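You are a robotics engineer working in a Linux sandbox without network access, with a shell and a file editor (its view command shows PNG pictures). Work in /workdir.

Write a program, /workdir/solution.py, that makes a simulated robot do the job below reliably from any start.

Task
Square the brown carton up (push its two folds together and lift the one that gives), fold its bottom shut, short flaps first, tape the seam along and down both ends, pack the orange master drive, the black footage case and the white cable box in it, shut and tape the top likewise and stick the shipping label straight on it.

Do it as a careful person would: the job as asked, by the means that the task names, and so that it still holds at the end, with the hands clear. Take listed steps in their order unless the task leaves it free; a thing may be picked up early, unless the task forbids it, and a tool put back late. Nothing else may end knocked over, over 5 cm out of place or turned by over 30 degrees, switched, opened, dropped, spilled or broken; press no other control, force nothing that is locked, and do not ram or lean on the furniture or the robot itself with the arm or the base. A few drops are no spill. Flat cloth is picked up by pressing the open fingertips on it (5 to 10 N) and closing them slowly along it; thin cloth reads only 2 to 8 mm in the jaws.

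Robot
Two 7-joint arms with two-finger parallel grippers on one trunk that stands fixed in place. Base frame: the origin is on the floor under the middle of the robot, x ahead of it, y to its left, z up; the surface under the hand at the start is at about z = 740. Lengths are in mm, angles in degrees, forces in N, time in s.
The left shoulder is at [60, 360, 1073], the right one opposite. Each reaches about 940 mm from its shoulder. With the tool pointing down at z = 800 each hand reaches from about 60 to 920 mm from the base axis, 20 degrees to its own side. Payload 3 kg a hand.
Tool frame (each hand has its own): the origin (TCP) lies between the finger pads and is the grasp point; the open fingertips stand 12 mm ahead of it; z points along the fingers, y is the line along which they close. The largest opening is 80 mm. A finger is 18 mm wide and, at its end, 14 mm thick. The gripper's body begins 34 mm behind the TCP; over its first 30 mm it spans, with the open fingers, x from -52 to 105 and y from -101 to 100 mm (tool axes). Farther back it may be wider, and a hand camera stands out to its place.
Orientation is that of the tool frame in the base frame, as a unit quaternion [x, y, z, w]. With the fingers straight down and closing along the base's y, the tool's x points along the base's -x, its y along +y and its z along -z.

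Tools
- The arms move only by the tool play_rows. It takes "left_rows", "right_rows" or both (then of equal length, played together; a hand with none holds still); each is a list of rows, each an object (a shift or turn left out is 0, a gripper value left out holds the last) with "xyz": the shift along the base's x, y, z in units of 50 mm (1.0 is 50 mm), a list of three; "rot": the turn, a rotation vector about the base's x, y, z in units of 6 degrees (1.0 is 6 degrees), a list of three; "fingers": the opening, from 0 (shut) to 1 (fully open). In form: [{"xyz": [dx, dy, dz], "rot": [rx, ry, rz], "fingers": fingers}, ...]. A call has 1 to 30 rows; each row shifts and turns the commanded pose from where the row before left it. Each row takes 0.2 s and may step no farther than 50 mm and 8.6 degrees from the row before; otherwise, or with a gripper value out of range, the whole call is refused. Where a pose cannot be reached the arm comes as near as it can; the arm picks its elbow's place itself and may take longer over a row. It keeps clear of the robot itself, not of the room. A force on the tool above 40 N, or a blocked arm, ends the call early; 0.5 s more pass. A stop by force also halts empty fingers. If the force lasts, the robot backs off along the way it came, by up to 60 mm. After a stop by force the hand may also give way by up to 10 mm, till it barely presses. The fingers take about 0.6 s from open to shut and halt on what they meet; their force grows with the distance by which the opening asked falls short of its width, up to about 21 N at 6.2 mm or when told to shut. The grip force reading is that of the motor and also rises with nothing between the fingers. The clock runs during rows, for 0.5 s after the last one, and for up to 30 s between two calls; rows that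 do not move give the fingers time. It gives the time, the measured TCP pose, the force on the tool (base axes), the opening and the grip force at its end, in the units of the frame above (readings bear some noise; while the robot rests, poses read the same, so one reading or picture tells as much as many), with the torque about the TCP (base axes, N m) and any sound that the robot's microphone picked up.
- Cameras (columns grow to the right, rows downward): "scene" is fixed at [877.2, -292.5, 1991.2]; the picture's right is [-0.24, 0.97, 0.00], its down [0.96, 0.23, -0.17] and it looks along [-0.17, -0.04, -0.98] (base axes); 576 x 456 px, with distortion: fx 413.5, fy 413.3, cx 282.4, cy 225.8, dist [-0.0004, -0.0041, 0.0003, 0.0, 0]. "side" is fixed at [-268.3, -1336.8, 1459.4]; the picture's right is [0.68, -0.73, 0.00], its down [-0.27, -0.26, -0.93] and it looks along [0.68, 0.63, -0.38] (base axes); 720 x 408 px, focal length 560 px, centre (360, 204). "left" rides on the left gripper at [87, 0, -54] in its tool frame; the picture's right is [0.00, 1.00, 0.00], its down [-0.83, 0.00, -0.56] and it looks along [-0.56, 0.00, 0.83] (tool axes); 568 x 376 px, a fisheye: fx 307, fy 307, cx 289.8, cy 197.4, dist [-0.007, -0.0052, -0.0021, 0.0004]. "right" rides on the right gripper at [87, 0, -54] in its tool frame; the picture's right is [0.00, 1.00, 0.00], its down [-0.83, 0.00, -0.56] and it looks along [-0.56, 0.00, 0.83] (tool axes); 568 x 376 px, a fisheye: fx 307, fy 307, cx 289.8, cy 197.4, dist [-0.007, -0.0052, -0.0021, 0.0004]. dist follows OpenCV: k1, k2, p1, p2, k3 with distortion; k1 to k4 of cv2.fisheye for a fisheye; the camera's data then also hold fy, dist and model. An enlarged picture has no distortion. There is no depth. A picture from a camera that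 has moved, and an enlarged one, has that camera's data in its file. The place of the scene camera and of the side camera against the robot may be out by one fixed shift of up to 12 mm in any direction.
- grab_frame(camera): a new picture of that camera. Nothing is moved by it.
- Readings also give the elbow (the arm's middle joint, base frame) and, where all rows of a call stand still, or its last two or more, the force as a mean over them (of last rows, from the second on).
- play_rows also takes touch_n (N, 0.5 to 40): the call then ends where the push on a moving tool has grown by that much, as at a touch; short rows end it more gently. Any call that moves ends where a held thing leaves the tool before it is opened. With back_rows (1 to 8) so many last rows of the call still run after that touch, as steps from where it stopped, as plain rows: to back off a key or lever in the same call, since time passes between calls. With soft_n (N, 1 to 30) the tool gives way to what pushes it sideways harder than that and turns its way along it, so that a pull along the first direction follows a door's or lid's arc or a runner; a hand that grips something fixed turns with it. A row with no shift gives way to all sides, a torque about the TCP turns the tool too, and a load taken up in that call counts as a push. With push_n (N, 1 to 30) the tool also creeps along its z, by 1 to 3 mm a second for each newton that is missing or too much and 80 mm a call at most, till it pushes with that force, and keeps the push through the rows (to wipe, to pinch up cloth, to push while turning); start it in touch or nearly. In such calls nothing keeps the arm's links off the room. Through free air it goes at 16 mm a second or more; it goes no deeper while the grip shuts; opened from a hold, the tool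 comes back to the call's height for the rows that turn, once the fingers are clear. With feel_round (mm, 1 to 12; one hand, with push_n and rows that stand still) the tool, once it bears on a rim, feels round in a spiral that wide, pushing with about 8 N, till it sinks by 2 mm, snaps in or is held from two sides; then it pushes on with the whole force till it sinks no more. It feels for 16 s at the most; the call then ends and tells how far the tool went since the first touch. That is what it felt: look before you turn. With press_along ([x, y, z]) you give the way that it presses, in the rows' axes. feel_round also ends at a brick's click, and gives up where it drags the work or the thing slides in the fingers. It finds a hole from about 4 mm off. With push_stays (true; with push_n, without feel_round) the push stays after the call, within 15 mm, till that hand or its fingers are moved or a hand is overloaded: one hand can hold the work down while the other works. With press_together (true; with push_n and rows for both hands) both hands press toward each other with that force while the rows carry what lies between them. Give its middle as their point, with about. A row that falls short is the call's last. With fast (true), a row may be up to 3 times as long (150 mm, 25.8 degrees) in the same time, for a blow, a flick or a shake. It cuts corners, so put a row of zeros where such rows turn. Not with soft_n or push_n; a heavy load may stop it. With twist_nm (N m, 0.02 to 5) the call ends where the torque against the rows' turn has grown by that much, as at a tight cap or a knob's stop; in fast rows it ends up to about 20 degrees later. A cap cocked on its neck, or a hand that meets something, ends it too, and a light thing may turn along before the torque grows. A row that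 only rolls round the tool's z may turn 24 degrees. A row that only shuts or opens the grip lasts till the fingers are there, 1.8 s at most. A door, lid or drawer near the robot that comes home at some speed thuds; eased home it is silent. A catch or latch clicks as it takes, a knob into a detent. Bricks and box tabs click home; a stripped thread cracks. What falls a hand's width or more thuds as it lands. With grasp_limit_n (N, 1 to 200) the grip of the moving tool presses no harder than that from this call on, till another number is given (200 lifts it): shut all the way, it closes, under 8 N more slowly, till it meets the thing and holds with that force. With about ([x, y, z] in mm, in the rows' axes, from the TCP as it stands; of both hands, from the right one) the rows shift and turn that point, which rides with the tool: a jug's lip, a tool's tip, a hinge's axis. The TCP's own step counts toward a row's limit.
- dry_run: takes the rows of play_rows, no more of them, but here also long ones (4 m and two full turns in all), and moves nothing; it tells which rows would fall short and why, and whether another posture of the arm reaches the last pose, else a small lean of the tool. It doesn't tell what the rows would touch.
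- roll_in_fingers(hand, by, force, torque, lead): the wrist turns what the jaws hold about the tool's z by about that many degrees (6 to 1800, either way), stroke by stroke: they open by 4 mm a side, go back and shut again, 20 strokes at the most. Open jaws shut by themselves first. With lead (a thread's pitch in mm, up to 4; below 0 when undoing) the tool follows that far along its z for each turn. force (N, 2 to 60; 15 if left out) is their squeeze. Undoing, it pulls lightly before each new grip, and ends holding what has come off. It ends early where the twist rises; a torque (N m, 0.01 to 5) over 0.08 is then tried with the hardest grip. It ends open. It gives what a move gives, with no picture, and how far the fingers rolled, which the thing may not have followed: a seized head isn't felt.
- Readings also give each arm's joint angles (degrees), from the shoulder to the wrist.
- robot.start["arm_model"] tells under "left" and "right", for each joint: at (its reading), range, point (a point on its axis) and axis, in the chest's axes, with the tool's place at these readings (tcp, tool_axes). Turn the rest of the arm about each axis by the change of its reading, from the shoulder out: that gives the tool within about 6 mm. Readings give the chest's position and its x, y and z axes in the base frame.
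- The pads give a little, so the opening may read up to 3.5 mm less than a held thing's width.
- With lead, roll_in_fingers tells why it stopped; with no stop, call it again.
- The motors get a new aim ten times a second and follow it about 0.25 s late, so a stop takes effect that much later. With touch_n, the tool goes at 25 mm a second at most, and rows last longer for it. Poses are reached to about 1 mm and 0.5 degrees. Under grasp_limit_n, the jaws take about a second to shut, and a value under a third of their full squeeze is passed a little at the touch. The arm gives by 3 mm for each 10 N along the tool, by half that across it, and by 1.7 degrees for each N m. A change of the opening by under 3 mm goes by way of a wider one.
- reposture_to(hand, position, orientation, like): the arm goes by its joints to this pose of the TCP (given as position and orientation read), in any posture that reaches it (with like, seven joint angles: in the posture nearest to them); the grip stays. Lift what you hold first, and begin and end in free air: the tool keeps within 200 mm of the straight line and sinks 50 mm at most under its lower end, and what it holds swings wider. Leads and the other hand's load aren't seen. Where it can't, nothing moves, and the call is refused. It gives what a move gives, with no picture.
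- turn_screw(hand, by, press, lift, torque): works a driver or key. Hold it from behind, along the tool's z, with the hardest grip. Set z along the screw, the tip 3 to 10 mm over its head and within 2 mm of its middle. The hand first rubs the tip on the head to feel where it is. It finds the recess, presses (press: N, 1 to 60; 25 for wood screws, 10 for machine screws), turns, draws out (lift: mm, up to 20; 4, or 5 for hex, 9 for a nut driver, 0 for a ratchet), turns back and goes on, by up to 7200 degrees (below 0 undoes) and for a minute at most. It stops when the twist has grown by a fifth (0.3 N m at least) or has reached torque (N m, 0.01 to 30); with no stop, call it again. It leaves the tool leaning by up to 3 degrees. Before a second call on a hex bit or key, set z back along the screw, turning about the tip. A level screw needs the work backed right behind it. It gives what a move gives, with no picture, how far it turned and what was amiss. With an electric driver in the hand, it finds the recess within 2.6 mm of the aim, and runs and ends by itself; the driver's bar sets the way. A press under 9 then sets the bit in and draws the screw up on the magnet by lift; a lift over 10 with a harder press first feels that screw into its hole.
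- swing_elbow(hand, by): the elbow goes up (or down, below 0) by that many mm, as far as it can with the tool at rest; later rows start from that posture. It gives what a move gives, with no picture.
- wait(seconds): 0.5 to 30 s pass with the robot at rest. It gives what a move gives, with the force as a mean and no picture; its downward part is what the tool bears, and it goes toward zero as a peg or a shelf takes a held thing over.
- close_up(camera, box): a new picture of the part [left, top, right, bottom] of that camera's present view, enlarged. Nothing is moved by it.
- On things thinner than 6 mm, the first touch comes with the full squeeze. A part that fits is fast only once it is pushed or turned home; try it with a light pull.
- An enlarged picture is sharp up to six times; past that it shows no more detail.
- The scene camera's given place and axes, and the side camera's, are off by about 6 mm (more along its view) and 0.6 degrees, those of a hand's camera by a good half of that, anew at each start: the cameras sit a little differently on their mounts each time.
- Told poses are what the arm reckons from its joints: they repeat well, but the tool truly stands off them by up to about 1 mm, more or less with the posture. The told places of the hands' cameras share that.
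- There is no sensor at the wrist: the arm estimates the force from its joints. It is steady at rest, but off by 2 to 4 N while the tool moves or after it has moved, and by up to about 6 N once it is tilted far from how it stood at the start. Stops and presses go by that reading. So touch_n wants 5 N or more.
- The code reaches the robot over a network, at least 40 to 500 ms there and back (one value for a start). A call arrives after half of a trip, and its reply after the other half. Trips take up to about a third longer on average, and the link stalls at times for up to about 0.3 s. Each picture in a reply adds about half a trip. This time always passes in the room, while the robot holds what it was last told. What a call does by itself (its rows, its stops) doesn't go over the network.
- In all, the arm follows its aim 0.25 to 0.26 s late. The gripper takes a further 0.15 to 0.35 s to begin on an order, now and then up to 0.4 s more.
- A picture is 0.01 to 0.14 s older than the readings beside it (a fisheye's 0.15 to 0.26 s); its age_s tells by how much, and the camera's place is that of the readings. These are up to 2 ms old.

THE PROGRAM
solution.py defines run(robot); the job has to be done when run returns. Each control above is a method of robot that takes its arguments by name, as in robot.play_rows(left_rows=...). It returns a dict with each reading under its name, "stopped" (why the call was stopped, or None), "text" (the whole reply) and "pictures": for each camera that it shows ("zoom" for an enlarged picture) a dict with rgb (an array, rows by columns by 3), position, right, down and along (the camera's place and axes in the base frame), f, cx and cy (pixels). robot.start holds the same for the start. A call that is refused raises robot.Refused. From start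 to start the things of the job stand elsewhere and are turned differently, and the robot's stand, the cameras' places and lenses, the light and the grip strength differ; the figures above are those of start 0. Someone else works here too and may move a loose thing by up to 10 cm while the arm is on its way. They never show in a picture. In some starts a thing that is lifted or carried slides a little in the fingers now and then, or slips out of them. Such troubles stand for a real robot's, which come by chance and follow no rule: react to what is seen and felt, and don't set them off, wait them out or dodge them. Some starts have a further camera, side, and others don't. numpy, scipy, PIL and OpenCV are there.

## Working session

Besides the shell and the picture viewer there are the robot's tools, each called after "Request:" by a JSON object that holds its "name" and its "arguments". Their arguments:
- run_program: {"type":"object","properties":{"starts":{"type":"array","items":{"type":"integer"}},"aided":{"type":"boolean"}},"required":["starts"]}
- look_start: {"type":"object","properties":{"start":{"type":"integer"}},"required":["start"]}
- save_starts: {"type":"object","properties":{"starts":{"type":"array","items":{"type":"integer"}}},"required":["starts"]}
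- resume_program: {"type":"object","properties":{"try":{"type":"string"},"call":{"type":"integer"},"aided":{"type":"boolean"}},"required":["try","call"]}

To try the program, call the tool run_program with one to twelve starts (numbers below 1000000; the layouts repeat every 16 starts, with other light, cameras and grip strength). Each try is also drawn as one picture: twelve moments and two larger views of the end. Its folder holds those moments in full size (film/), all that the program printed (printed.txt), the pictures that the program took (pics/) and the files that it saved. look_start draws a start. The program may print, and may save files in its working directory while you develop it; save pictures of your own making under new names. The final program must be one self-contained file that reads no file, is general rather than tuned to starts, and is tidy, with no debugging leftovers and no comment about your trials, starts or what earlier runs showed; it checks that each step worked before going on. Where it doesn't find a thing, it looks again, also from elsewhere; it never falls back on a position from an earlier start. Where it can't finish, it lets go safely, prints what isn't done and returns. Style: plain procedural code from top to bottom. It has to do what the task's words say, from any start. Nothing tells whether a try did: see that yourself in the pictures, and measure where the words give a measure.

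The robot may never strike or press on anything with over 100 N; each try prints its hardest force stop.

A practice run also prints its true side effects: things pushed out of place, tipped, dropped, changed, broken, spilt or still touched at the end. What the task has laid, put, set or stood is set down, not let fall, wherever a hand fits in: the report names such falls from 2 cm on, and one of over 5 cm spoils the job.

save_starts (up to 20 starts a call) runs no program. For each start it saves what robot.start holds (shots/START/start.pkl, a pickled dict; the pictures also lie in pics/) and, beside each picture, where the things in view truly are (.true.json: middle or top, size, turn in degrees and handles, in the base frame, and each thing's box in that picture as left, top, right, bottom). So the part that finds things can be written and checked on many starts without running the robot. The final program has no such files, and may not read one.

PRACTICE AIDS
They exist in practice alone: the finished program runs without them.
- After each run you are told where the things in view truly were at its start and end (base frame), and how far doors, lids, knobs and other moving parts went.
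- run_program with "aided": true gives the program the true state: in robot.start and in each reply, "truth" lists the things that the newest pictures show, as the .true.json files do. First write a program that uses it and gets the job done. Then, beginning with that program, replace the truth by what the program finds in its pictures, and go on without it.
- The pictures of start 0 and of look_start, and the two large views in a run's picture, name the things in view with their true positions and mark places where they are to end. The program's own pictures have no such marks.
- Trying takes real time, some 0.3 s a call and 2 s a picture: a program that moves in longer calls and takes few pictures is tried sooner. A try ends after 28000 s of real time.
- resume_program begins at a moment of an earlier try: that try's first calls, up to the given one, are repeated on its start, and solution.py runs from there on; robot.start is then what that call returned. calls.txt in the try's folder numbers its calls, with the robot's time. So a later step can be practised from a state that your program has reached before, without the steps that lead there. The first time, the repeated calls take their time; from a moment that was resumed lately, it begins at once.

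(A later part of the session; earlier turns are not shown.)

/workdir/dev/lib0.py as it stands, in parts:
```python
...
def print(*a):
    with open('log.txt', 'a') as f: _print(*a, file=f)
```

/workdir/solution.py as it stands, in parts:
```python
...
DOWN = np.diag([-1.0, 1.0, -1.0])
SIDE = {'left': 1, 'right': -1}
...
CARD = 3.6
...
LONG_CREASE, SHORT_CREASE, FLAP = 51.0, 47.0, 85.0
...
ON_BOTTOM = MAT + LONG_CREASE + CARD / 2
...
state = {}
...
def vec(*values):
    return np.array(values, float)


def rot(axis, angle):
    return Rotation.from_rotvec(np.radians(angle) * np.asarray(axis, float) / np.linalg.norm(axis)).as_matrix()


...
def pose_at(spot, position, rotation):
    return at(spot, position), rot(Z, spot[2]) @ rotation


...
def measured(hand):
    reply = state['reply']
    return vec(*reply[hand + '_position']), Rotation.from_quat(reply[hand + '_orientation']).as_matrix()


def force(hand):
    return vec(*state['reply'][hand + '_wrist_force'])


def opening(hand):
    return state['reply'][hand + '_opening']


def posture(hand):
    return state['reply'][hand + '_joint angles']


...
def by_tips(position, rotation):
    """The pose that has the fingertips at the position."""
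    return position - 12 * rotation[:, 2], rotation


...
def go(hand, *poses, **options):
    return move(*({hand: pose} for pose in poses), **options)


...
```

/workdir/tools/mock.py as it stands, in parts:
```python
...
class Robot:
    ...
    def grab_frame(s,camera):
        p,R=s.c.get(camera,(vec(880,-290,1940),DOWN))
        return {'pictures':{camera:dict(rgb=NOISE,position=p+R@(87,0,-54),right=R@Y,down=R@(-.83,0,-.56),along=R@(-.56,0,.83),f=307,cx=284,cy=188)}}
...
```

Request:
{"name": "run_program", "arguments": {"starts": [223,224,225,226,227,228,229,230,231,232,233,234], "aided": false}}

```text
start 223: the program ran to its end; ended at 1152 s after 490 calls; force stops 0; side effects: none; picture: runs/089_start223/film.png
truly, at the start (base frame, mm): brown carton middle [580.0, -135.0, 746.0], turned -90.0 degrees; orange master drive middle [473.0, 257.0, 755.0], turned 100.0 degrees; brown carton inside top [535.0, -135.0, 832.0], turned -90.0 degrees; black footage case middle [466.0, 38.0, 756.0], turned -88.0 degrees; white cable box middle [635.0, 266.0, 760.0], turned -126.0 degrees; shipping label middle [685.0, 90.0, 819.0], turned -90.0 degrees; brown carton back bottom flap middle [486.0, -305.0, 756.0], turned to 0.0 degrees (shut 90.0, open 0.0); brown carton back wall middle [580.0, -305.0, 756.0], turned to 178.0 degrees (shut 90.0, open 0.0); brown carton front bottom flap middle [486.0, -135.0, 746.0], turned to 0.0 degrees (shut 90.0, open 0.0); brown carton left bottom flap middle [490.0, -100.0, 753.0], turned to 0.0 degrees (shut 90.0, open 0.0); green packing mat middle [595.0, -220.0, 742.0], turned -90.0 degrees; brown carton left wall middle [580.0, -100.0, 753.0], turned to 2.0 degrees (shut 90.0, open 0.0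); brown carton back top flap middle [674.0, -305.0, 756.0], turned to 0.0 degrees (shut 90.0, open 0.0); brown carton front top flap middle [674.0, -135.0, 746.0], turned to 0.0 degrees (shut 90.0, open 0.0); brown carton left top flap middle [670.0, -100.0, 753.0], turned to 0.0 degrees (shut 90.0, open 0.0); label feeder middle [711.0, 90.0, 781.0], turned -90.0 degrees
truly, at the end (base frame, mm): brown carton middle [594.0, -364.0, 796.0], turned -158.0 degrees; orange master drive middle [563.0, -298.0, 758.0], turned 22.0 degrees; brown carton inside top [561.0, -284.0, 752.0], turned -158.0 degrees; black footage case middle [561.0, -297.0, 781.0], turned -158.0 degrees; white cable box middle [560.0, -297.0, 809.0], turned -158.0 degrees; shipping label middle [543.0, -245.0, 849.0], turned -68.0 degrees
truly, parts that move: brown carton back bottom flap turns from 90 (shut) to 0 (open) degrees: 0 at the start, 0 to 90.3 on the way, 90 at the end; brown carton back wall turns from 90 (shut) to 0 (open) degrees: 178 at the start, 47.6 to 178 on the way, 92.2 at the end; brown carton front bottom flap turns from 90 (shut) to 0 (open) degrees: 0 at the start, -0.4 to 90.3 on the way, 90 at the end; brown carton left bottom flap turns from 90 (shut) to 0 (open) degrees: 0 at the start, 0 to 163.7 on the way, 89.7 at the end; brown carton left wall turns from 90 (shut) to 0 (open) degrees: 2 at the start, 2 to 132.4 on the way, 87.8 at the end; brown carton back top flap turns from 90 (shut) to 0 (open) degrees: 0 at the start, 0 to 90.3 on the way, 90.1 at the end; brown carton front top flap turns from 90 (shut) to 0 (open) degrees: 0 at the start, -0.5 to 90.4 on the way, 90.2 at the end; brown carton left top flap turns from 90 (shut) to 0 (open) degrees: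 0 at the start, 0 to 161.8 on the way, 92.7 at the end
An attempt to tape the bottom failed: stopped in row 11 (right hand): the held thing left the tool; the commanded pose is now the measured one
Done: the carton is packed, taped and labelled.

start 224: the program ran to its end; ended at 989 s after 456 calls; force stops 0; side effects: none; picture: runs/089_start224/film.png
truly, at the start (base frame, mm): brown carton middle [622.0, -117.0, 746.0], turned -90.0 degrees; orange master drive middle [541.0, 68.0, 755.0], turned -88.0 degrees; brown carton inside top [577.0, -117.0, 832.0], turned -90.0 degrees; black footage case middle [659.0, 233.0, 756.0], turned -94.0 degrees; white cable box middle [515.0, 262.0, 760.0], turned 152.0 degrees; shipping label middle [726.0, 109.0, 819.0], turned -90.0 degrees; brown carton back bottom flap middle [528.0, -287.0, 756.0], turned to 0.0 degrees (shut 90.0, open 0.0); brown carton front bottom flap middle [528.0, -117.0, 746.0], turned to 0.0 degrees (shut 90.0, open 0.0); brown carton left bottom flap middle [532.0, -82.0, 753.0], turned to 0.0 degrees (shut 90.0, open 0.0); brown carton back wall middle [622.0, -287.0, 756.0], turned to 178.0 degrees (shut 90.0, open 0.0); green packing mat middle [637.0, -202.0, 742.0], turned -90.0 degrees; brown carton left wall middle [622.0, -82.0, 753.0], turned to 2.0 degrees (shut 90.0, open 0.0); brown carton right bottom flap middle [532.0, -322.0, 749.0], turned to -0.0 degrees (shut 90.0, open 0.0); brown carton right wall middle [622.0, -322.0, 749.0], turned to 2.0 degrees (shut 90.0, open 0.0); brown carton back top flap middle [716.0, -286.0, 756.0], turned to 0.0 degrees (shut 90.0, open 0.0); brown carton front top flap middle [715.0, -116.0, 746.0], turned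 to 0.0 degrees (shut 90.0, open 0.0)
truly, at the end (base frame, mm): brown carton middle [615.0, -350.0, 796.0], turned -165.0 degrees; orange master drive middle [594.0, -280.0, 758.0], turned -165.0 degrees; brown carton inside top [593.0, -266.0, 752.0], turned -165.0 degrees; black footage case middle [593.0, -279.0, 781.0], turned -165.0 degrees; white cable box middle [593.0, -278.0, 809.0], turned -165.0 degrees; shipping label middle [582.0, -225.0, 849.0], turned -75.0 degrees
truly, parts that move: brown carton back bottom flap turns from 90 (shut) to 0 (open) degrees: 0 at the start, 0 to 90.3 on the way, 90 at the end; brown carton front bottom flap turns from 90 (shut) to 0 (open) degrees: 0 at the start, -0.1 to 90.4 on the way, 90 at the end; brown carton left bottom flap turns from 90 (shut) to 0 (open) degrees: 0 at the start, 0 to 165.4 on the way, 89.7 at the end; brown carton back wall turns from 90 (shut) to 0 (open) degrees: 178 at the start, 47.5 to 178 on the way, 92.2 at the end; brown carton left wall turns from 90 (shut) to 0 (open) degrees: 2 at the start, 2 to 132.5 on the way, 87.8 at the end; brown carton right bottom flap turns from 90 (shut) to 0 (open) degrees: -0 at the start, -0 to 163.4 on the way, 89.7 at the end; brown carton right wall turns from 90 (shut) to 0 (open) degrees: 2 at the start, 2 to 132.5 on the way, 87.8 at the end; brown carton back top flap turns from 90 (shut) to 0 (open) degrees: 0 at the start, 0 to 90.3 on the way, 90.1 at the end
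Done: the carton is packed, taped and labelled.

start 225: the program ran to its end; ended at 1140 s after 530 calls; force stops 0; side effects: none; picture: runs/089_start225/film.png
truly, at the start (base frame, mm): brown carton middle [495.0, -250.0, 746.0], turned -14.0 degrees; orange master drive middle [476.0, -9.0, 755.0], turned -83.0 degrees; brown carton inside top [485.0, -293.0, 832.0], turned -14.0 degrees; black footage case middle [528.0, 154.0, 756.0], turned -98.0 degrees; white cable box middle [438.0, 287.0, 756.0], turned 83.0 degrees; shipping label middle [585.0, 40.0, 819.0], turned -90.0 degrees; label feeder middle [611.0, 40.0, 781.0], turned -90.0 degrees; brown carton front bottom flap middle [473.0, -341.0, 746.0], turned to 0.0 degrees (shut 90.0, open 0.0); brown carton left bottom flap middle [440.0, -329.0, 753.0], turned to 0.0 degrees (shut 90.0, open 0.0); green packing mat middle [495.0, -270.0, 742.0], turned -90.0 degrees; brown carton back bottom flap middle [638.0, -382.0, 756.0], turned to 0.0 degrees (shut 90.0, open 0.0); brown carton left wall middle [461.0, -242.0, 753.0], turned to 2.0 degrees (shut 90.0, open 0.0); brown carton back wall middle [660.0, -291.0, 756.0], turned to 178.0 degrees (shut 90.0, open 0.0); brown carton right bottom flap middle [673.0, -387.0, 749.0], turned to -0.0 degrees (shut 90.0, open 0.0); brown carton left top flap middle [483.0, -154.0, 753.0], turned to 0.0 degrees (shut 90.0, open 0.0); brown carton front top flap middle [518.0, -159.0, 746.0], turned to 0.0 degrees (shut 90.0, open 0.0)
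truly, at the end (base frame, mm): brown carton middle [554.0, -367.0, 796.0], turned 180.0 degrees; orange master drive middle [555.0, -292.0, 758.0], turned 180.0 degrees; brown carton inside top [554.0, -280.0, 752.0], turned 180.0 degrees; black footage case middle [555.0, -292.0, 781.0], turned 180.0 degrees; white cable box middle [555.0, -293.0, 809.0], turned 0.0 degrees; shipping label middle [552.0, -237.0, 849.0], turned -90.0 degrees
truly, parts that move: brown carton front bottom flap turns from 90 (shut) to 0 (open) degrees: 0 at the start, -0.2 to 90.4 on the way, 90 at the end; brown carton left bottom flap turns from 90 (shut) to 0 (open) degrees: 0 at the start, 0 to 162.3 on the way, 89.7 at the end; brown carton back bottom flap turns from 90 (shut) to 0 (open) degrees: 0 at the start, 0 to 90.4 on the way, 90 at the end; brown carton left wall turns from 90 (shut) to 0 (open) degrees: 2 at the start, 2 to 133 on the way, 87.8 at the end; brown carton back wall turns from 90 (shut) to 0 (open) degrees: 178 at the start, 47 to 178 on the way, 92.2 at the end; brown carton right bottom flap turns from 90 (shut) to 0 (open) degrees: -0 at the start, -0.1 to 162.6 on the way, 89.7 at the end; brown carton left top flap turns from 90 (shut) to 0 (open) degrees: 0 at the start, 0 to 164 on the way, 90.5 at the end; brown carton front top flap turns from 90 (shut) to 0 (open) degrees: 0 at the start, -0.6 to 90.3 on the way, 90.1 at the end
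Done: the carton is packed, taped and labelled.

start 226: the program ran to its end; ended at 1349 s after 530 calls; force stops 0; side effects: none; picture: runs/089_start226/film.png
truly, at the start (base frame, mm): brown carton middle [580.0, -185.0, 746.0], turned -90.0 degrees; orange master drive middle [479.0, 10.0, 755.0], turned -115.0 degrees; brown carton inside top [535.0, -185.0, 832.0], turned -90.0 degrees; black footage case middle [448.0, 135.0, 756.0], turned 100.0 degrees; white cable box middle [568.0, 217.0, 759.0], turned 79.0 degrees; shipping label middle [685.0, 40.0, 819.0], turned -90.0 degrees; brown carton front bottom flap middle [486.0, -185.0, 746.0], turned to 0.0 degrees (shut 90.0, open 0.0); brown carton left bottom flap middle [490.0, -150.0, 753.0], turned to 0.0 degrees (shut 90.0, open 0.0); brown carton back bottom flap middle [486.0, -355.0, 756.0], turned to 0.0 degrees (shut 90.0, open 0.0); label feeder middle [711.0, 40.0, 781.0], turned -90.0 degrees; brown carton right bottom flap middle [490.0, -390.0, 749.0], turned to -0.0 degrees (shut 90.0, open 0.0); brown carton left wall middle [580.0, -150.0, 753.0], turned to 2.0 degrees (shut 90.0, open 0.0); brown carton back wall middle [580.0, -355.0, 756.0], turned to 178.0 degrees (shut 90.0, open 0.0); green packing mat middle [595.0, -270.0, 742.0], turned -90.0 degrees; brown carton right wall middle [580.0, -390.0, 749.0], turned to 2.0 degrees (shut 90.0, open 0.0); brown carton left top flap middle [670.0, -150.0, 753.0], turned to 0.0 degrees (shut 90.0, open 0.0)
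truly, at the end (base frame, mm): brown carton middle [590.0, -366.0, 796.0], turned -159.0 degrees; orange master drive middle [563.0, -298.0, 758.0], turned -159.0 degrees; brown carton inside top [559.0, -285.0, 752.0], turned -159.0 degrees; black footage case middle [563.0, -297.0, 781.0], turned 20.0 degrees; white cable box middle [562.0, -298.0, 809.0], turned 20.0 degrees; shipping label middle [543.0, -243.0, 849.0], turned -69.0 degrees
truly, parts that move: brown carton front bottom flap turns from 90 (shut) to 0 (open) degrees: 0 at the start, -0.5 to 90.4 on the way, 90 at the end; brown carton left bottom flap turns from 90 (shut) to 0 (open) degrees: 0 at the start, 0 to 164.2 on the way, 89.7 at the end; brown carton back bottom flap turns from 90 (shut) to 0 (open) degrees: 0 at the start, 0 to 90.3 on the way, 90 at the end; brown carton right bottom flap turns from 90 (shut) to 0 (open) degrees: -0 at the start, -0 to 164 on the way, 89.7 at the end; brown carton left wall turns from 90 (shut) to 0 (open) degrees: 2 at the start, 2 to 134.2 on the way, 87.8 at the end; brown carton back wall turns from 90 (shut) to 0 (open) degrees: 178 at the start, 45.8 to 178 on the way, 92.2 at the end; brown carton right wall turns from 90 (shut) to 0 (open) degrees: 2 at the start, 2 to 134.2 on the way, 87.8 at the end; brown carton left top flap turns from 90 (shut) to 0 (open) degrees: 0 at the start, 0 to 162.1 on the way, 92 at the end
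An attempt to tape the bottom failed: stopped in row 25 (right hand): the held thing left the tool; the commanded pose is now the measured one
An attempt to tape the top failed: stopped in row 7 (right hand): the held thing left the tool; the commanded pose is now the measured one
Done: the carton is packed, taped and labelled.

start 227: the program ran to its end; ended at 1289 s after 535 calls; force stops 0; side effects: none; picture: runs/089_start227/film.png
truly, at the start (base frame, mm): brown carton middle [492.0, -159.0, 746.0], turned -11.0 degrees; orange master drive middle [450.0, 100.0, 755.0], turned -88.0 degrees; brown carton inside top [484.0, -203.0, 832.0], turned -11.0 degrees; black footage case middle [576.0, 404.0, 752.0], turned 28.0 degrees; white cable box middle [407.0, 177.0, 760.0], turned -81.0 degrees; shipping label middle [635.0, 140.0, 819.0], turned -90.0 degrees; label feeder middle [661.0, 140.0, 781.0], turned -90.0 degrees; brown carton left bottom flap middle [441.0, -241.0, 753.0], turned to 0.0 degrees (shut 90.0, open 0.0); brown carton left wall middle [458.0, -152.0, 753.0], turned to 2.0 degrees (shut 90.0, open 0.0); brown carton front bottom flap middle [475.0, -251.0, 746.0], turned to 0.0 degrees (shut 90.0, open 0.0); green packing mat middle [545.0, -170.0, 742.0], turned -90.0 degrees; brown carton left top flap middle [474.0, -64.0, 753.0], turned to 0.0 degrees (shut 90.0, open 0.0); brown carton front top flap middle [510.0, -67.0, 746.0], turned to 0.0 degrees (shut 90.0, open 0.0); brown carton back bottom flap middle [642.0, -283.0, 756.0], turned to 0.0 degrees (shut 90.0, open 0.0); brown carton back wall middle [659.0, -190.0, 756.0], turned to 178.0 degrees (shut 90.0, open 0.0); brown carton right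 bottom flap middle [677.0, -285.0, 749.0], turned to -0.0 degrees (shut 90.0, open 0.0)
truly, at the end (base frame, mm): brown carton middle [592.0, -366.0, 796.0], turned 180.0 degrees; orange master drive middle [589.0, -294.0, 758.0], turned 180.0 degrees; brown carton inside top [592.0, -279.0, 752.0], turned 180.0 degrees; black footage case middle [590.0, -290.0, 781.0], turned -1.0 degrees; white cable box middle [590.0, -294.0, 809.0], turned 180.0 degrees; shipping label middle [590.0, -237.0, 849.0], turned -90.0 degrees
truly, parts that move: brown carton left bottom flap turns from 90 (shut) to 0 (open) degrees: 0 at the start, 0 to 161.8 on the way, 89.7 at the end; brown carton left wall turns from 90 (shut) to 0 (open) degrees: 2 at the start, 2 to 133.8 on the way, 87.8 at the end; brown carton front bottom flap turns from 90 (shut) to 0 (open) degrees: 0 at the start, -0.6 to 90.4 on the way, 90 at the end; brown carton left top flap turns from 90 (shut) to 0 (open) degrees: 0 at the start, 0 to 163.2 on the way, 91.4 at the end; brown carton front top flap turns from 90 (shut) to 0 (open) degrees: 0 at the start, -0.5 to 90.3 on the way, 90.1 at the end; brown carton back bottom flap turns from 90 (shut) to 0 (open) degrees: 0 at the start, -0.4 to 90.4 on the way, 90 at the end; brown carton back wall turns from 90 (shut) to 0 (open) degrees: 178 at the start, 46.2 to 178 on the way, 92.2 at the end; brown carton right bottom flap turns from 90 (shut) to 0 (open) degrees: -0 at the start, -0.1 to 162.6 on the way, 89.7 at the end
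An attempt to pack the orange master drive failed: the orange master drive is not in the hand
Done: the carton is packed, taped and labelled.

start 228: the program ran to its end; ended at 1212 s after 482 calls; force stops 0; side effects: none; picture: runs/089_start228/film.png
truly, at the start (base frame, mm): brown carton middle [656.0, -181.0, 746.0], turned -90.0 degrees; orange master drive middle [583.0, 24.0, 755.0], turned 96.0 degrees; brown carton inside top [611.0, -181.0, 832.0], turned -90.0 degrees; black footage case middle [567.0, 122.0, 756.0], turned -46.0 degrees; white cable box middle [644.0, 313.0, 758.0], turned 171.0 degrees; shipping label middle [785.0, 90.0, 819.0], turned -90.0 degrees; brown carton front bottom flap middle [562.0, -181.0, 746.0], turned to 0.0 degrees (shut 90.0, open 0.0); brown carton left bottom flap middle [566.0, -146.0, 753.0], turned to 0.0 degrees (shut 90.0, open 0.0); brown carton left wall middle [656.0, -146.0, 753.0], turned to 2.0 degrees (shut 90.0, open 0.0); brown carton back bottom flap middle [562.0, -351.0, 756.0], turned to 0.0 degrees (shut 90.0, open 0.0); brown carton back wall middle [655.0, -351.0, 756.0], turned to 178.0 degrees (shut 90.0, open 0.0); green packing mat middle [695.0, -220.0, 742.0], turned -90.0 degrees; brown carton right bottom flap middle [565.0, -386.0, 749.0], turned to -0.0 degrees (shut 90.0, open 0.0); brown carton right wall middle [655.0, -386.0, 749.0], turned to 2.0 degrees (shut 90.0, open 0.0); brown carton front top flap middle [750.0, -181.0, 746.0], turned to 0.0 degrees (shut 90.0, open 0.0); brown carton left top flap middle [746.0, -146.0, 753.0], turned to 0.0 degrees (shut 90.0, open 0.0)
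truly, at the end (base frame, mm): brown carton middle [630.0, -343.0, 796.0], turned -169.0 degrees; orange master drive middle [615.0, -272.0, 758.0], turned 10.0 degrees; brown carton inside top [614.0, -258.0, 752.0], turned -169.0 degrees; black footage case middle [615.0, -269.0, 781.0], turned 10.0 degrees; white cable box middle [614.0, -269.0, 809.0], turned -170.0 degrees; shipping label middle [604.0, -216.0, 849.0], turned -79.0 degrees
truly, parts that move: brown carton front bottom flap turns from 90 (shut) to 0 (open) degrees: 0 at the start, -0.1 to 90.4 on the way, 90 at the end; brown carton left bottom flap turns from 90 (shut) to 0 (open) degrees: 0 at the start, 0 to 162.6 on the way, 89.7 at the end; brown carton left wall turns from 90 (shut) to 0 (open) degrees: 2 at the start, 2 to 134.2 on the way, 87.8 at the end; brown carton back bottom flap turns from 90 (shut) to 0 (open) degrees: 0 at the start, 0 to 90.4 on the way, 90 at the end; brown carton back wall turns from 90 (shut) to 0 (open) degrees: 178 at the start, 45.8 to 178 on the way, 92.2 at the end; brown carton right bottom flap turns from 90 (shut) to 0 (open) degrees: -0 at the start, -0 to 162.8 on the way, 89.7 at the end; brown carton right wall turns from 90 (shut) to 0 (open) degrees: 2 at the start, 2 to 134.2 on the way, 87.8 at the end; brown carton front top flap turns from 90 (shut) to 0 (open) degrees: 0 at the start, -0.4 to 90.4 on the way, 90.2 at the end
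An attempt to pack the orange master drive failed: stopped in row 9 (left hand): the held thing left the tool; the commanded pose is now the measured one
An attempt to pack the orange master drive failed: stopped in row 18 (left hand): the held thing left the tool; the commanded pose is now the measured one
Done: the carton is packed, taped and labelled.

start 229: the program ran to its end; ended at 978 s after 457 calls; force stops 0; side effects: none; picture: runs/089_start229/film.png
truly, at the start (base frame, mm): brown carton middle [530.0, -135.0, 746.0], turned -90.0 degrees; orange master drive middle [577.0, 264.0, 755.0], turned 50.0 degrees; brown carton inside top [485.0, -135.0, 832.0], turned -90.0 degrees; black footage case middle [445.0, 135.0, 756.0], turned -93.0 degrees; white cable box middle [432.0, 239.0, 760.0], turned -86.0 degrees; shipping label middle [635.0, 90.0, 819.0], turned -90.0 degrees; brown carton back top flap middle [624.0, -305.0, 756.0], turned to 0.0 degrees (shut 90.0, open 0.0); brown carton back wall middle [530.0, -305.0, 756.0], turned to 178.0 degrees (shut 90.0, open 0.0); brown carton right wall middle [530.0, -340.0, 749.0], turned to 2.0 degrees (shut 90.0, open 0.0); green packing mat middle [545.0, -220.0, 742.0], turned -90.0 degrees; brown carton back bottom flap middle [436.0, -305.0, 756.0], turned to 0.0 degrees (shut 90.0, open 0.0); label feeder middle [661.0, 90.0, 781.0], turned -90.0 degrees; brown carton right bottom flap middle [440.0, -340.0, 749.0], turned to -0.0 degrees (shut 90.0, open 0.0); brown carton front top flap middle [624.0, -135.0, 746.0], turned to 0.0 degrees (shut 90.0, open 0.0); brown carton left top flap middle [620.0, -100.0, 753.0], turned to 0.0 degrees (shut 90.0, open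 0.0); brown carton left wall middle [530.0, -100.0, 753.0], turned to 2.0 degrees (shut 90.0, open 0.0)
truly, at the end (base frame, mm): brown carton middle [591.0, -366.0, 796.0], turned 180.0 degrees; orange master drive middle [588.0, -291.0, 758.0], turned -1.0 degrees; brown carton inside top [592.0, -279.0, 752.0], turned 180.0 degrees; black footage case middle [587.0, -291.0, 781.0], turned 180.0 degrees; white cable box middle [588.0, -290.0, 809.0], turned 180.0 degrees; shipping label middle [591.0, -235.0, 849.0], turned -91.0 degrees
truly, parts that move: brown carton back top flap turns from 90 (shut) to 0 (open) degrees: 0 at the start, 0 to 90.3 on the way, 90.1 at the end; brown carton back wall turns from 90 (shut) to 0 (open) degrees: 178 at the start, 47.9 to 178 on the way, 92.2 at the end; brown carton right wall turns from 90 (shut) to 0 (open) degrees: 2 at the start, 2 to 132.1 on the way, 87.8 at the end; brown carton back bottom flap turns from 90 (shut) to 0 (open) degrees: 0 at the start, 0 to 90.4 on the way, 90 at the end; brown carton right bottom flap turns from 90 (shut) to 0 (open) degrees: -0 at the start, -0 to 164.9 on the way, 89.7 at the end; brown carton front top flap turns from 90 (shut) to 0 (open) degrees: 0 at the start, -0.4 to 90.4 on the way, 90.2 at the end; brown carton left top flap turns from 90 (shut) to 0 (open) degrees: 0 at the start, 0 to 162.8 on the way, 91.9 at the end; brown carton left wall turns from 90 (shut) to 0 (open) degrees: 2 at the start, 2 to 132.1 on the way, 87.8 at the end
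Done: the carton is packed, taped and labelled.

start 230: the program ran to its end; ended at 1172 s after 493 calls; force stops 0; side effects: none; picture: runs/089_start230/film.png
truly, at the start (base frame, mm): brown carton middle [622.0, -134.0, 746.0], turned -91.0 degrees; orange master drive middle [555.0, 31.0, 755.0], turned 92.0 degrees; brown carton inside top [577.0, -134.0, 832.0], turned -91.0 degrees; black footage case middle [681.0, 229.0, 756.0], turned 10.0 degrees; white cable box middle [571.0, 170.0, 760.0], turned 35.0 degrees; shipping label middle [730.0, 89.0, 819.0], turned -91.0 degrees; brown carton back bottom flap middle [526.0, -303.0, 756.0], turned to 0.0 degrees (shut 90.0, open 0.0); brown carton right bottom flap middle [529.0, -338.0, 749.0], turned to -0.0 degrees (shut 90.0, open 0.0); brown carton front bottom flap middle [528.0, -133.0, 746.0], turned to 0.0 degrees (shut 90.0, open 0.0); brown carton back wall middle [620.0, -304.0, 756.0], turned to 178.0 degrees (shut 90.0, open 0.0); brown carton left bottom flap middle [532.0, -98.0, 753.0], turned to 0.0 degrees (shut 90.0, open 0.0); green packing mat middle [636.0, -220.0, 742.0], turned -91.0 degrees; brown carton right wall middle [619.0, -340.0, 749.0], turned to 2.0 degrees (shut 90.0, open 0.0); brown carton left wall middle [622.0, -99.0, 753.0], turned to 2.0 degrees (shut 90.0, open 0.0); brown carton back top flap middle [713.0, -306.0, 756.0], turned to 0.0 degrees (shut 90.0, open 0.0); label feeder middle [756.0, 89.0, 781.0], turned -91.0 degrees
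truly, at the end (base frame, mm): brown carton middle [618.0, -353.0, 796.0], turned -165.0 degrees; orange master drive middle [596.0, -283.0, 758.0], turned 14.0 degrees; brown carton inside top [596.0, -269.0, 752.0], turned -165.0 degrees; black footage case middle [596.0, -282.0, 781.0], turned 15.0 degrees; white cable box middle [597.0, -282.0, 809.0], turned 14.0 degrees; shipping label middle [583.0, -227.0, 849.0], turned -75.0 degrees
truly, parts that move: brown carton back bottom flap turns from 90 (shut) to 0 (open) degrees: 0 at the start, 0 to 90.4 on the way, 90 at the end; brown carton right bottom flap turns from 90 (shut) to 0 (open) degrees: -0 at the start, -0 to 162.7 on the way, 90.2 at the end; brown carton front bottom flap turns from 90 (shut) to 0 (open) degrees: 0 at the start, -0.3 to 90.4 on the way, 90 at the end; brown carton back wall turns from 90 (shut) to 0 (open) degrees: 178 at the start, 46.5 to 178 on the way, 92.2 at the end; brown carton left bottom flap turns from 90 (shut) to 0 (open) degrees: 0 at the start, 0 to 162.8 on the way, 90.4 at the end; brown carton right wall turns from 90 (shut) to 0 (open) degrees: 2 at the start, 2 to 133.5 on the way, 87.8 at the end; brown carton left wall turns from 90 (shut) to 0 (open) degrees: 2 at the start, 2 to 133.5 on the way, 87.8 at the end; brown carton back top flap turns from 90 (shut) to 0 (open) degrees: 0 at the start, 0 to 90.3 on the way, 90.2 at the end
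Done: the carton is packed, taped and labelled.

start 231: the program ran to its end; ended at 1228 s after 569 calls; force stops 0; side effects: none; picture: runs/089_start231/film.png
truly, at the start (base frame, mm): brown carton middle [530.0, -235.0, 746.0], turned -90.0 degrees; orange master drive middle [450.0, -50.0, 755.0], turned -88.0 degrees; brown carton inside top [485.0, -235.0, 832.0], turned -90.0 degrees; black footage case middle [477.0, 217.0, 752.0], turned -116.0 degrees; white cable box middle [441.0, 42.0, 760.0], turned -112.0 degrees; shipping label middle [635.0, -10.0, 819.0], turned -90.0 degrees; brown carton back wall middle [530.0, -405.0, 756.0], turned to 178.0 degrees (shut 90.0, open 0.0); green packing mat middle [545.0, -320.0, 742.0], turned -90.0 degrees; brown carton back bottom flap middle [436.0, -405.0, 756.0], turned to 0.0 degrees (shut 90.0, open 0.0); brown carton back top flap middle [624.0, -405.0, 756.0], turned to 0.0 degrees (shut 90.0, open 0.0); brown carton right bottom flap middle [440.0, -440.0, 749.0], turned to -0.0 degrees (shut 90.0, open 0.0); brown carton left wall middle [530.0, -200.0, 753.0], turned to 2.0 degrees (shut 90.0, open 0.0); brown carton front bottom flap middle [436.0, -235.0, 746.0], turned to 0.0 degrees (shut 90.0, open 0.0); brown carton front top flap middle [624.0, -235.0, 746.0], turned to 0.0 degrees (shut 90.0, open 0.0); label feeder middle [661.0, -10.0, 781.0], turned -90.0 degrees; brown carton left bottom flap middle [440.0, -200.0, 753.0], turned to 0.0 degrees (shut 90.0, open 0.0)
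truly, at the end (base frame, mm): brown carton middle [592.0, -382.0, 796.0], turned 180.0 degrees; orange master drive middle [588.0, -308.0, 758.0], turned 180.0 degrees; brown carton inside top [592.0, -295.0, 752.0], turned 180.0 degrees; black footage case middle [589.0, -308.0, 781.0], turned 180.0 degrees; white cable box middle [589.0, -308.0, 809.0], turned 180.0 degrees; shipping label middle [591.0, -251.0, 849.0], turned -90.0 degrees
truly, parts that move: brown carton back wall turns from 90 (shut) to 0 (open) degrees: 178 at the start, 47.4 to 178 on the way, 92.2 at the end; brown carton back bottom flap turns from 90 (shut) to 0 (open) degrees: 0 at the start, 0 to 90.3 on the way, 90 at the end; brown carton back top flap turns from 90 (shut) to 0 (open) degrees: 0 at the start, 0 to 90.3 on the way, 90 at the end; brown carton right bottom flap turns from 90 (shut) to 0 (open) degrees: -0 at the start, -0 to 163.1 on the way, 89.7 at the end; brown carton left wall turns from 90 (shut) to 0 (open) degrees: 2 at the start, 2 to 132.6 on the way, 87.8 at the end; brown carton front bottom flap turns from 90 (shut) to 0 (open) degrees: 0 at the start, -0.1 to 90.4 on the way, 90 at the end; brown carton front top flap turns from 90 (shut) to 0 (open) degrees: 0 at the start, -0.3 to 90.3 on the way, 90.1 at the end; brown carton left bottom flap turns from 90 (shut) to 0 (open) degrees: 0 at the start, 0 to 162.7 on the way, 89.7 at the end
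An attempt to pack the orange master drive failed: stopped in row 10 (left hand): the held thing left the tool; the commanded pose is now the measured one
An attempt to pack the black footage case failed: stopped in row 12 (left hand): the held thing left the tool; the commanded pose is now the measured one
An attempt to pack the white cable box failed: stopped in row 12 (left hand): the force on the tool changed by as much as was asked; the commanded pose now lies on the row's line, as far along as the tool got
Done: the carton is packed, taped and labelled.

start 232: the program ran to its end; ended at 1157 s after 537 calls; force stops 0; side effects: none; picture: runs/089_start232/film.png
truly, at the start (base frame, mm): brown carton middle [580.0, -85.0, 746.0], turned -90.0 degrees; orange master drive middle [551.0, 86.0, 755.0], turned -73.0 degrees; brown carton inside top [535.0, -85.0, 832.0], turned -90.0 degrees; black footage case middle [429.0, 150.0, 756.0], turned 177.0 degrees; white cable box middle [518.0, 364.0, 758.0], turned -146.0 degrees; shipping label middle [685.0, 140.0, 819.0], turned -90.0 degrees; brown carton back wall middle [580.0, -255.0, 756.0], turned to 178.0 degrees (shut 90.0, open 0.0); brown carton back top flap middle [674.0, -255.0, 756.0], turned to 0.0 degrees (shut 90.0, open 0.0); green packing mat middle [595.0, -170.0, 742.0], turned -90.0 degrees; brown carton back bottom flap middle [486.0, -255.0, 756.0], turned to 0.0 degrees (shut 90.0, open 0.0); brown carton right bottom flap middle [490.0, -290.0, 749.0], turned to -0.0 degrees (shut 90.0, open 0.0); label feeder middle [711.0, 140.0, 781.0], turned -90.0 degrees; brown carton front top flap middle [674.0, -85.0, 746.0], turned to 0.0 degrees (shut 90.0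, open 0.0); brown carton left wall middle [580.0, -50.0, 753.0], turned to 2.0 degrees (shut 90.0, open 0.0); brown carton front bottom flap middle [486.0, -85.0, 746.0], turned to 0.0 degrees (shut 90.0, open 0.0); brown carton left top flap middle [670.0, -50.0, 753.0], turned to 0.0 degrees (shut 90.0, open 0.0)
truly, at the end (base frame, mm): brown carton middle [595.0, -365.0, 796.0], turned -158.0 degrees; orange master drive middle [564.0, -296.0, 758.0], turned -158.0 degrees; brown carton inside top [563.0, -284.0, 752.0], turned -158.0 degrees; black footage case middle [564.0, -296.0, 781.0], turned -158.0 degrees; white cable box middle [564.0, -296.0, 809.0], turned -158.0 degrees; shipping label middle [544.0, -244.0, 849.0], turned -68.0 degrees
truly, parts that move: brown carton back wall turns from 90 (shut) to 0 (open) degrees: 178 at the start, 47.3 to 178 on the way, 92.2 at the end; brown carton back top flap turns from 90 (shut) to 0 (open) degrees: 0 at the start, 0 to 90.3 on the way, 90.1 at the end; brown carton back bottom flap turns from 90 (shut) to 0 (open) degrees: 0 at the start, 0 to 90.4 on the way, 90 at the end; brown carton right bottom flap turns from 90 (shut) to 0 (open) degrees: -0 at the start, -0 to 164.3 on the way, 89.7 at the end; brown carton front top flap turns from 90 (shut) to 0 (open) degrees: 0 at the start, -0.4 to 90.3 on the way, 90.1 at the end; brown carton left wall turns from 90 (shut) to 0 (open) degrees: 2 at the start, 2 to 132.7 on the way, 87.8 at the end; brown carton front bottom flap turns from 90 (shut) to 0 (open) degrees: 0 at the start, -0.2 to 90.4 on the way, 90 at the end; brown carton left top flap turns from 90 (shut) to 0 (open) degrees: 0 at the start, 0 to 164.5 on the way, 89.9 at the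 end
An attempt to tape the bottom failed: the right hand has lost its load
An attempt to tape the bottom failed: stopped in row 10 (right hand): the held thing left the tool; the commanded pose is now the measured one
An attempt to pack the black footage case failed: stopped in row 8 (left hand): the held thing left the tool; the commanded pose is now the measured one
Done: the carton is packed, taped and labelled.

start 233: the program ran to its end; ended at 1201 s after 558 calls; force stops 0; side effects: none; picture: runs/089_start233/film.png
truly, at the start (base frame, mm): brown carton middle [610.0, -265.0, 746.0], turned -51.0 degrees; orange master drive middle [420.0, -108.0, 755.0], turned 125.0 degrees; brown carton inside top [575.0, -293.0, 832.0], turned -51.0 degrees; black footage case middle [624.0, 120.0, 756.0], turned 117.0 degrees; white cable box middle [403.0, 155.0, 760.0], turned -160.0 degrees; shipping label middle [635.0, -10.0, 819.0], turned -90.0 degrees; brown carton back bottom flap middle [645.0, -456.0, 756.0], turned to 0.0 degrees (shut 90.0, open 0.0); brown carton front bottom flap middle [537.0, -325.0, 746.0], turned to 0.0 degrees (shut 90.0, open 0.0); green packing mat middle [545.0, -320.0, 742.0], turned -90.0 degrees; brown carton left bottom flap middle [518.0, -295.0, 753.0], turned to 0.0 degrees (shut 90.0, open 0.0); brown carton right bottom flap middle [670.0, -481.0, 749.0], turned to -0.0 degrees (shut 90.0, open 0.0); brown carton back wall middle [718.0, -397.0, 756.0], turned to 178.0 degrees (shut 90.0, open 0.0); red tape gun middle [554.0, -666.0, 773.0], turned 10.0 degrees; brown carton left wall middle [588.0, -238.0, 753.0], turned to 2.0 degrees (shut 90.0, open 0.0); brown carton right wall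 middle [740.0, -424.0, 749.0], turned to 2.0 degrees (shut 90.0, open 0.0); brown carton back top flap middle [790.0, -337.0, 756.0], turned to 0.0 degrees (shut 90.0, open 0.0)
truly, at the end (base frame, mm): brown carton middle [592.0, -382.0, 796.0], turned 180.0 degrees; orange master drive middle [590.0, -310.0, 758.0], turned 179.0 degrees; brown carton inside top [592.0, -296.0, 752.0], turned 180.0 degrees; black footage case middle [590.0, -308.0, 781.0], turned -1.0 degrees; white cable box middle [590.0, -308.0, 809.0], turned 179.0 degrees; shipping label middle [591.0, -252.0, 849.0], turned -90.0 degrees
truly, parts that move: brown carton back bottom flap turns from 90 (shut) to 0 (open) degrees: 0 at the start, -0.4 to 90.4 on the way, 90 at the end; brown carton front bottom flap turns from 90 (shut) to 0 (open) degrees: 0 at the start, -0.4 to 90.4 on the way, 90 at the end; brown carton left bottom flap turns from 90 (shut) to 0 (open) degrees: 0 at the start, 0 to 164.5 on the way, 89.7 at the end; brown carton right bottom flap turns from 90 (shut) to 0 (open) degrees: -0 at the start, -0.1 to 163.1 on the way, 90.1 at the end; brown carton back wall turns from 90 (shut) to 0 (open) degrees: 178 at the start, 46.8 to 178 on the way, 92.2 at the end; brown carton left wall turns from 90 (shut) to 0 (open) degrees: 2 at the start, 2 to 133.2 on the way, 87.8 at the end; brown carton right wall turns from 90 (shut) to 0 (open) degrees: 2 at the start, 2 to 133.2 on the way, 87.8 at the end; brown carton back top flap turns from 90 (shut) to 0 (open) degrees: 0 at the start, 0 to 90.3 on the way, 90.1 at the end
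Done: the carton is packed, taped and labelled.

start 234: the program ran to its end; ended at 1227 s after 565 calls; force stops 1, the hardest at 40 N; side effects: none; picture: runs/089_start234/film.png
truly, at the start (base frame, mm): brown carton middle [573.0, -72.0, 746.0], turned -90.0 degrees; orange master drive middle [647.0, 309.0, 755.0], turned -77.0 degrees; brown carton inside top [529.0, -71.0, 832.0], turned -90.0 degrees; black footage case middle [522.0, 105.0, 756.0], turned -113.0 degrees; white cable box middle [448.0, 305.0, 760.0], turned -24.0 degrees; shipping label middle [679.0, 153.0, 819.0], turned -90.0 degrees; brown carton back wall middle [572.0, -242.0, 756.0], turned to 178.0 degrees (shut 90.0, open 0.0); green packing mat middle [588.0, -157.0, 742.0], turned -90.0 degrees; label feeder middle [705.0, 152.0, 781.0], turned -90.0 degrees; brown carton back top flap middle [666.0, -242.0, 756.0], turned to 0.0 degrees (shut 90.0, open 0.0); brown carton left wall middle [573.0, -37.0, 753.0], turned to 2.0 degrees (shut 90.0, open 0.0); brown carton back bottom flap middle [478.0, -241.0, 756.0], turned to 0.0 degrees (shut 90.0, open 0.0); brown carton right wall middle [572.0, -277.0, 749.0], turned to 2.0 degrees (shut 90.0, open 0.0); brown carton front top flap middle [667.0, -72.0, 746.0], turned to 0.0 degrees (shut 90.0, open 0.0); brown carton left top flap middle [663.0, -37.0, 753.0], turned to 0.0 degrees (shut 90.0, open 0.0); brown carton front bottom flap middle [479.0, -71.0, 746.0], turned to 0.0 degrees (shut 90.0, open 0.0)
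truly, at the end (base frame, mm): brown carton middle [588.0, -368.0, 796.0], turned -158.0 degrees; orange master drive middle [560.0, -300.0, 758.0], turned -158.0 degrees; brown carton inside top [556.0, -288.0, 752.0], turned -158.0 degrees; black footage case middle [560.0, -300.0, 781.0], turned -158.0 degrees; white cable box middle [559.0, -301.0, 809.0], turned 23.0 degrees; shipping label middle [538.0, -251.0, 849.0], turned -68.0 degrees
truly, parts that move: brown carton back wall turns from 90 (shut) to 0 (open) degrees: 178 at the start, 46.3 to 178 on the way, 92.2 at the end; brown carton back top flap turns from 90 (shut) to 0 (open) degrees: 0 at the start, 0 to 90.3 on the way, 90.1 at the end; brown carton left wall turns from 90 (shut) to 0 (open) degrees: 2 at the start, 2 to 133.7 on the way, 87.8 at the end; brown carton back bottom flap turns from 90 (shut) to 0 (open) degrees: 0 at the start, 0 to 90.3 on the way, 90 at the end; brown carton right wall turns from 90 (shut) to 0 (open) degrees: 2 at the start, 2 to 133.8 on the way, 87.8 at the end; brown carton front top flap turns from 90 (shut) to 0 (open) degrees: 0 at the start, -0.4 to 90.3 on the way, 90.1 at the end; brown carton left top flap turns from 90 (shut) to 0 (open) degrees: 0 at the start, 0 to 162.1 on the way, 90.1 at the end; brown carton front bottom flap turns from 90 (shut) to 0 (open) degrees: 0 at the start, -0.4 to 90.3 on the way, 90 at the end
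An attempt to stick the label on failed: stopped in row 17 (right hand): the force on the tool passed its limit at 40 N (the readings are from after the stop); the commanded pose is now the measured one
An attempt to stick the label on failed: the label is not to be seen
An attempt to stick the label on failed: the label is not to be seen
An attempt to stick the label on failed: the label is not to be seen
An attempt to stick the label on failed: the label is not to be seen
An attempt to stick the label on failed: the label is not to be seen
An attempt to stick the label on failed: the label is not to be seen
An attempt to stick the label on failed: the label is not to be seen
Not done: stick the label on
```

```bash
cd /workdir; sed -n '440,490p' runs/089_start234/calls.txt | tr '\n' ';'; echo; tail -32 runs/088_start218/calls.txt | tr '\n' ';'; echo; cat src/dbg.py | sed -n 1,200p | grep -n "def dbg_step" -A28
```

```text
440 990.6 s play_rows;441 994.0 s reposture_to;442 996.1 s play_rows;443 998.8 s play_rows;444 1000.8 s play_rows;445 1002.1 s play_rows;446 1004.6 s play_rows;447 1007.3 s play_rows;448 1007.5 s grab_frame;449 1007.8 s close_up;450 1013.0 s play_rows;451 1013.2 s grab_frame;452 1014.6 s play_rows;453 1015.9 s play_rows;454 1017.8 s play_rows;455 1019.6 s play_rows;456 1021.5 s play_rows;457 1026.4 s play_rows;458 1028.3 s play_rows;459 1029.8 s play_rows;460 1033.4 s play_rows;461 1034.9 s play_rows;462 1036.0 s play_rows;463 1040.0 s play_rows;464 1043.4 s play_rows;465 1050.1 s play_rows;466 1056.8 s play_rows;467 1060.8 s play_rows;468 1062.0 s play_rows;469 1065.5 s play_rows;470 1066.9 s play_rows;471 1068.4 s play_rows;472 1072.6 s play_rows;473 1074.0 s reposture_to;474 1075.7 s reposture_to;475 1075.9 s grab_frame;476 1076.2 s close_up;477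 1081.3 s play_rows;478 1081.5 s grab_frame;479 1086.0 s play_rows;480 1086.1 s grab_frame;481 1087.6 s play_rows;482 1089.1 s play_rows;483 1090.0 s play_rows;484 1091.5 s play_rows;485 1095.4 s play_rows;486 1096.3 s reposture_to;487 1097.2 s reposture_to;488 1097.4 s grab_frame;489 1097.7 s close_up;490 1102.5 s play_rows;
443 967.2 s play_rows;444 969.3 s play_rows;445 970.5 s play_rows;446 972.9 s play_rows;447 975.6 s play_rows;448 975.7 s grab_frame;449 975.9 s close_up;450 980.9 s play_rows;451 981.0 s grab_frame;452 982.3 s play_rows;453 983.5 s play_rows;454 985.4 s play_rows;455 987.2 s play_rows;456 989.0 s play_rows;457 993.9 s play_rows;458 995.7 s play_rows;459 997.3 s play_rows;460 1001.0 s play_rows;461 1002.5 s play_rows;462 1003.6 s play_rows;463 1007.4 s play_rows;464 1011.0 s play_rows;465 1017.6 s play_rows;466 1024.3 s play_rows;467 1029.1 s play_rows;468 1030.7 s play_rows;469 1035.1 s play_rows;470 1037.2 s reposture_to;471 1038.2 s reposture_to;472 1038.3 s grab_frame;473 1038.5 s close_up;474 1038.8 s close_up;
62:def dbg_step(number, name):
63-    if RESUME and not D.get('resumed'):
64-        if number < RESUME[1]: return False
65-        saved, n = pickle.load(open(f'/workdir/runs/{RESUME[0]}/state{number}.pkl', 'rb'))
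66-        state.update({k: v for k, v in saved.items() if k != 'lifted' or isinstance(v, set)}); D['n'] = n; D['resumed'] = True; state.setdefault('overview', 'scene')
67-    if number > LAST + 1: return False
68-    pickle.dump(({k: v for k, v in state.items() if k != 'robot'}, D['n']), open(f'state{number}.pkl', 'wb'))
69-    dbg(f"== {number} {name} [call {D['n']}] t={state['reply'].get('time')} real={time.time() - D['t0']:.0f}")
70-    return number <= LAST
71-def dbg_crash(tag):
72-    import traceback, sys
73-    dbg(f"{tag} [{D['n']}]", repr(sys.exc_info()[1])[:200], ' < '.join(f'{f.name}:{f.lineno}' for f in traceback.extract_tb(sys.exc_info()[2])[::-1]))
74-    note('then', q=True); call('grab_frame', camera='side' if 'side' in state['robot'].start.get('pictures', {'side': 0}) else 'scene')
75-def dbg_label():
76-    call('close_up', camera='side', box=[200, 60, 520, 300]) if 'side' in D.setdefault('cams', state['robot'].start.get('pictures', {})) else call('grab_frame', camera='scene')
77-    t = D['truth'].get('shipping label')
78-    if t and 'shipping label' in D['fresh']: dbg('   label', {k: v for k, v in t.items() if k not in ('name', 'box', 'size', 'boxes')}, 'in carton', within(lengthwise(), t['centre']), round(wrap(t['yaw'] + 90 - lengthwise()[2], 180), 1))
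79-def dbg_low(tag, value, usual):
80-    if value < usual: dbg(f"   [{D['n']}] LOW {tag} {value:.2f}")
81-def dbg_true(name):
82-    t = D['truth'].get(name) if name in D['fresh'] else None
83-    return f"true {fm(t['centre'])} yaw {t.get('yaw')} tilt {t.get('tilt')}" if t else ''
84-def dbg_side():
85-    if 'side' in D.setdefault('cams', state['robot'].start.get('pictures', {})) or RESUME:
86-        try: v = look('side'); cv2.imwrite(f"side{D['n']:03d}.jpg", look_closer(v, vec(620, -450, 880), 300)['rgb'][..., ::-1])
87-        except state['robot'].Refused: pass
88-DETAIL = False
89-def dbg_gun(say=True):
90-    if not DETAIL: return ''
```

View /workdir/runs/089_start234/film.png

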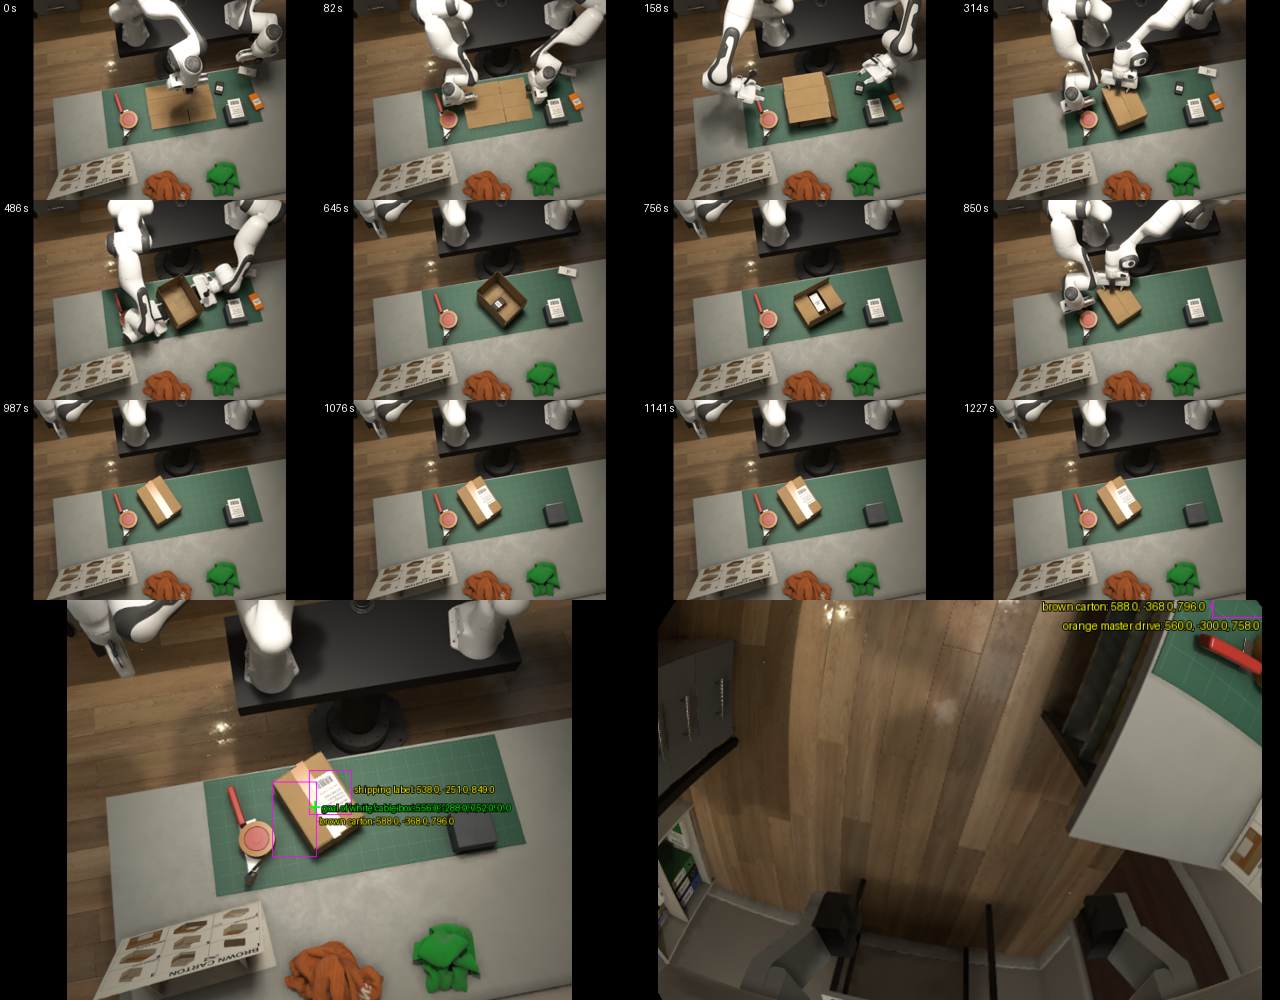

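```bash
cd /workdir && cp dev/final_088.py solution.py && cat >> solution.py <<'E'

def run(robot):
    state.update(robot=robot, reply=robot.start, heard='', views={}, held={})
    state['aim'] = {hand: measured(hand) for hand in SIDE}
    p, R = measured('right')
    yaw = np.degrees(np.arctan2(-R[0, 1], R[1, 1]))
    top = ON_BOTTOM + LONG_CREASE + CARD / 2
    spot = vec(*(p - rot(Z, yaw) @ (45, 0, 0))[:2], yaw)
    def dab(x, height):
        return pose_at(spot, *by_tips(vec(x, 0, top + height), DOWN))
    def say(t):
        print(t, np.round(measured('right')[0], 1), force('right'), state['reply']['right_wrist_torque'], np.round(posture('right')), round(opening('right')))
    say('start'); print(np.round(measured('left')[0]), state['reply']['left_elbow'])
    for x in np.linspace(1, -1, 7) * 45:
        go('right', dab(x, 8), dab(x, -3.5), dab(x, -3.5), dab(x, -3.5), step=4, may_stop=True)
        say(f"{x:.0f} {state['reply']['stopped']}")
        go('right', dab(x, 8), step=4, may_stop=True)
        say(f"   up {state['reply']['stopped']}")
    robot.grab_frame(camera='right')
E
```

```text
(no output)
```

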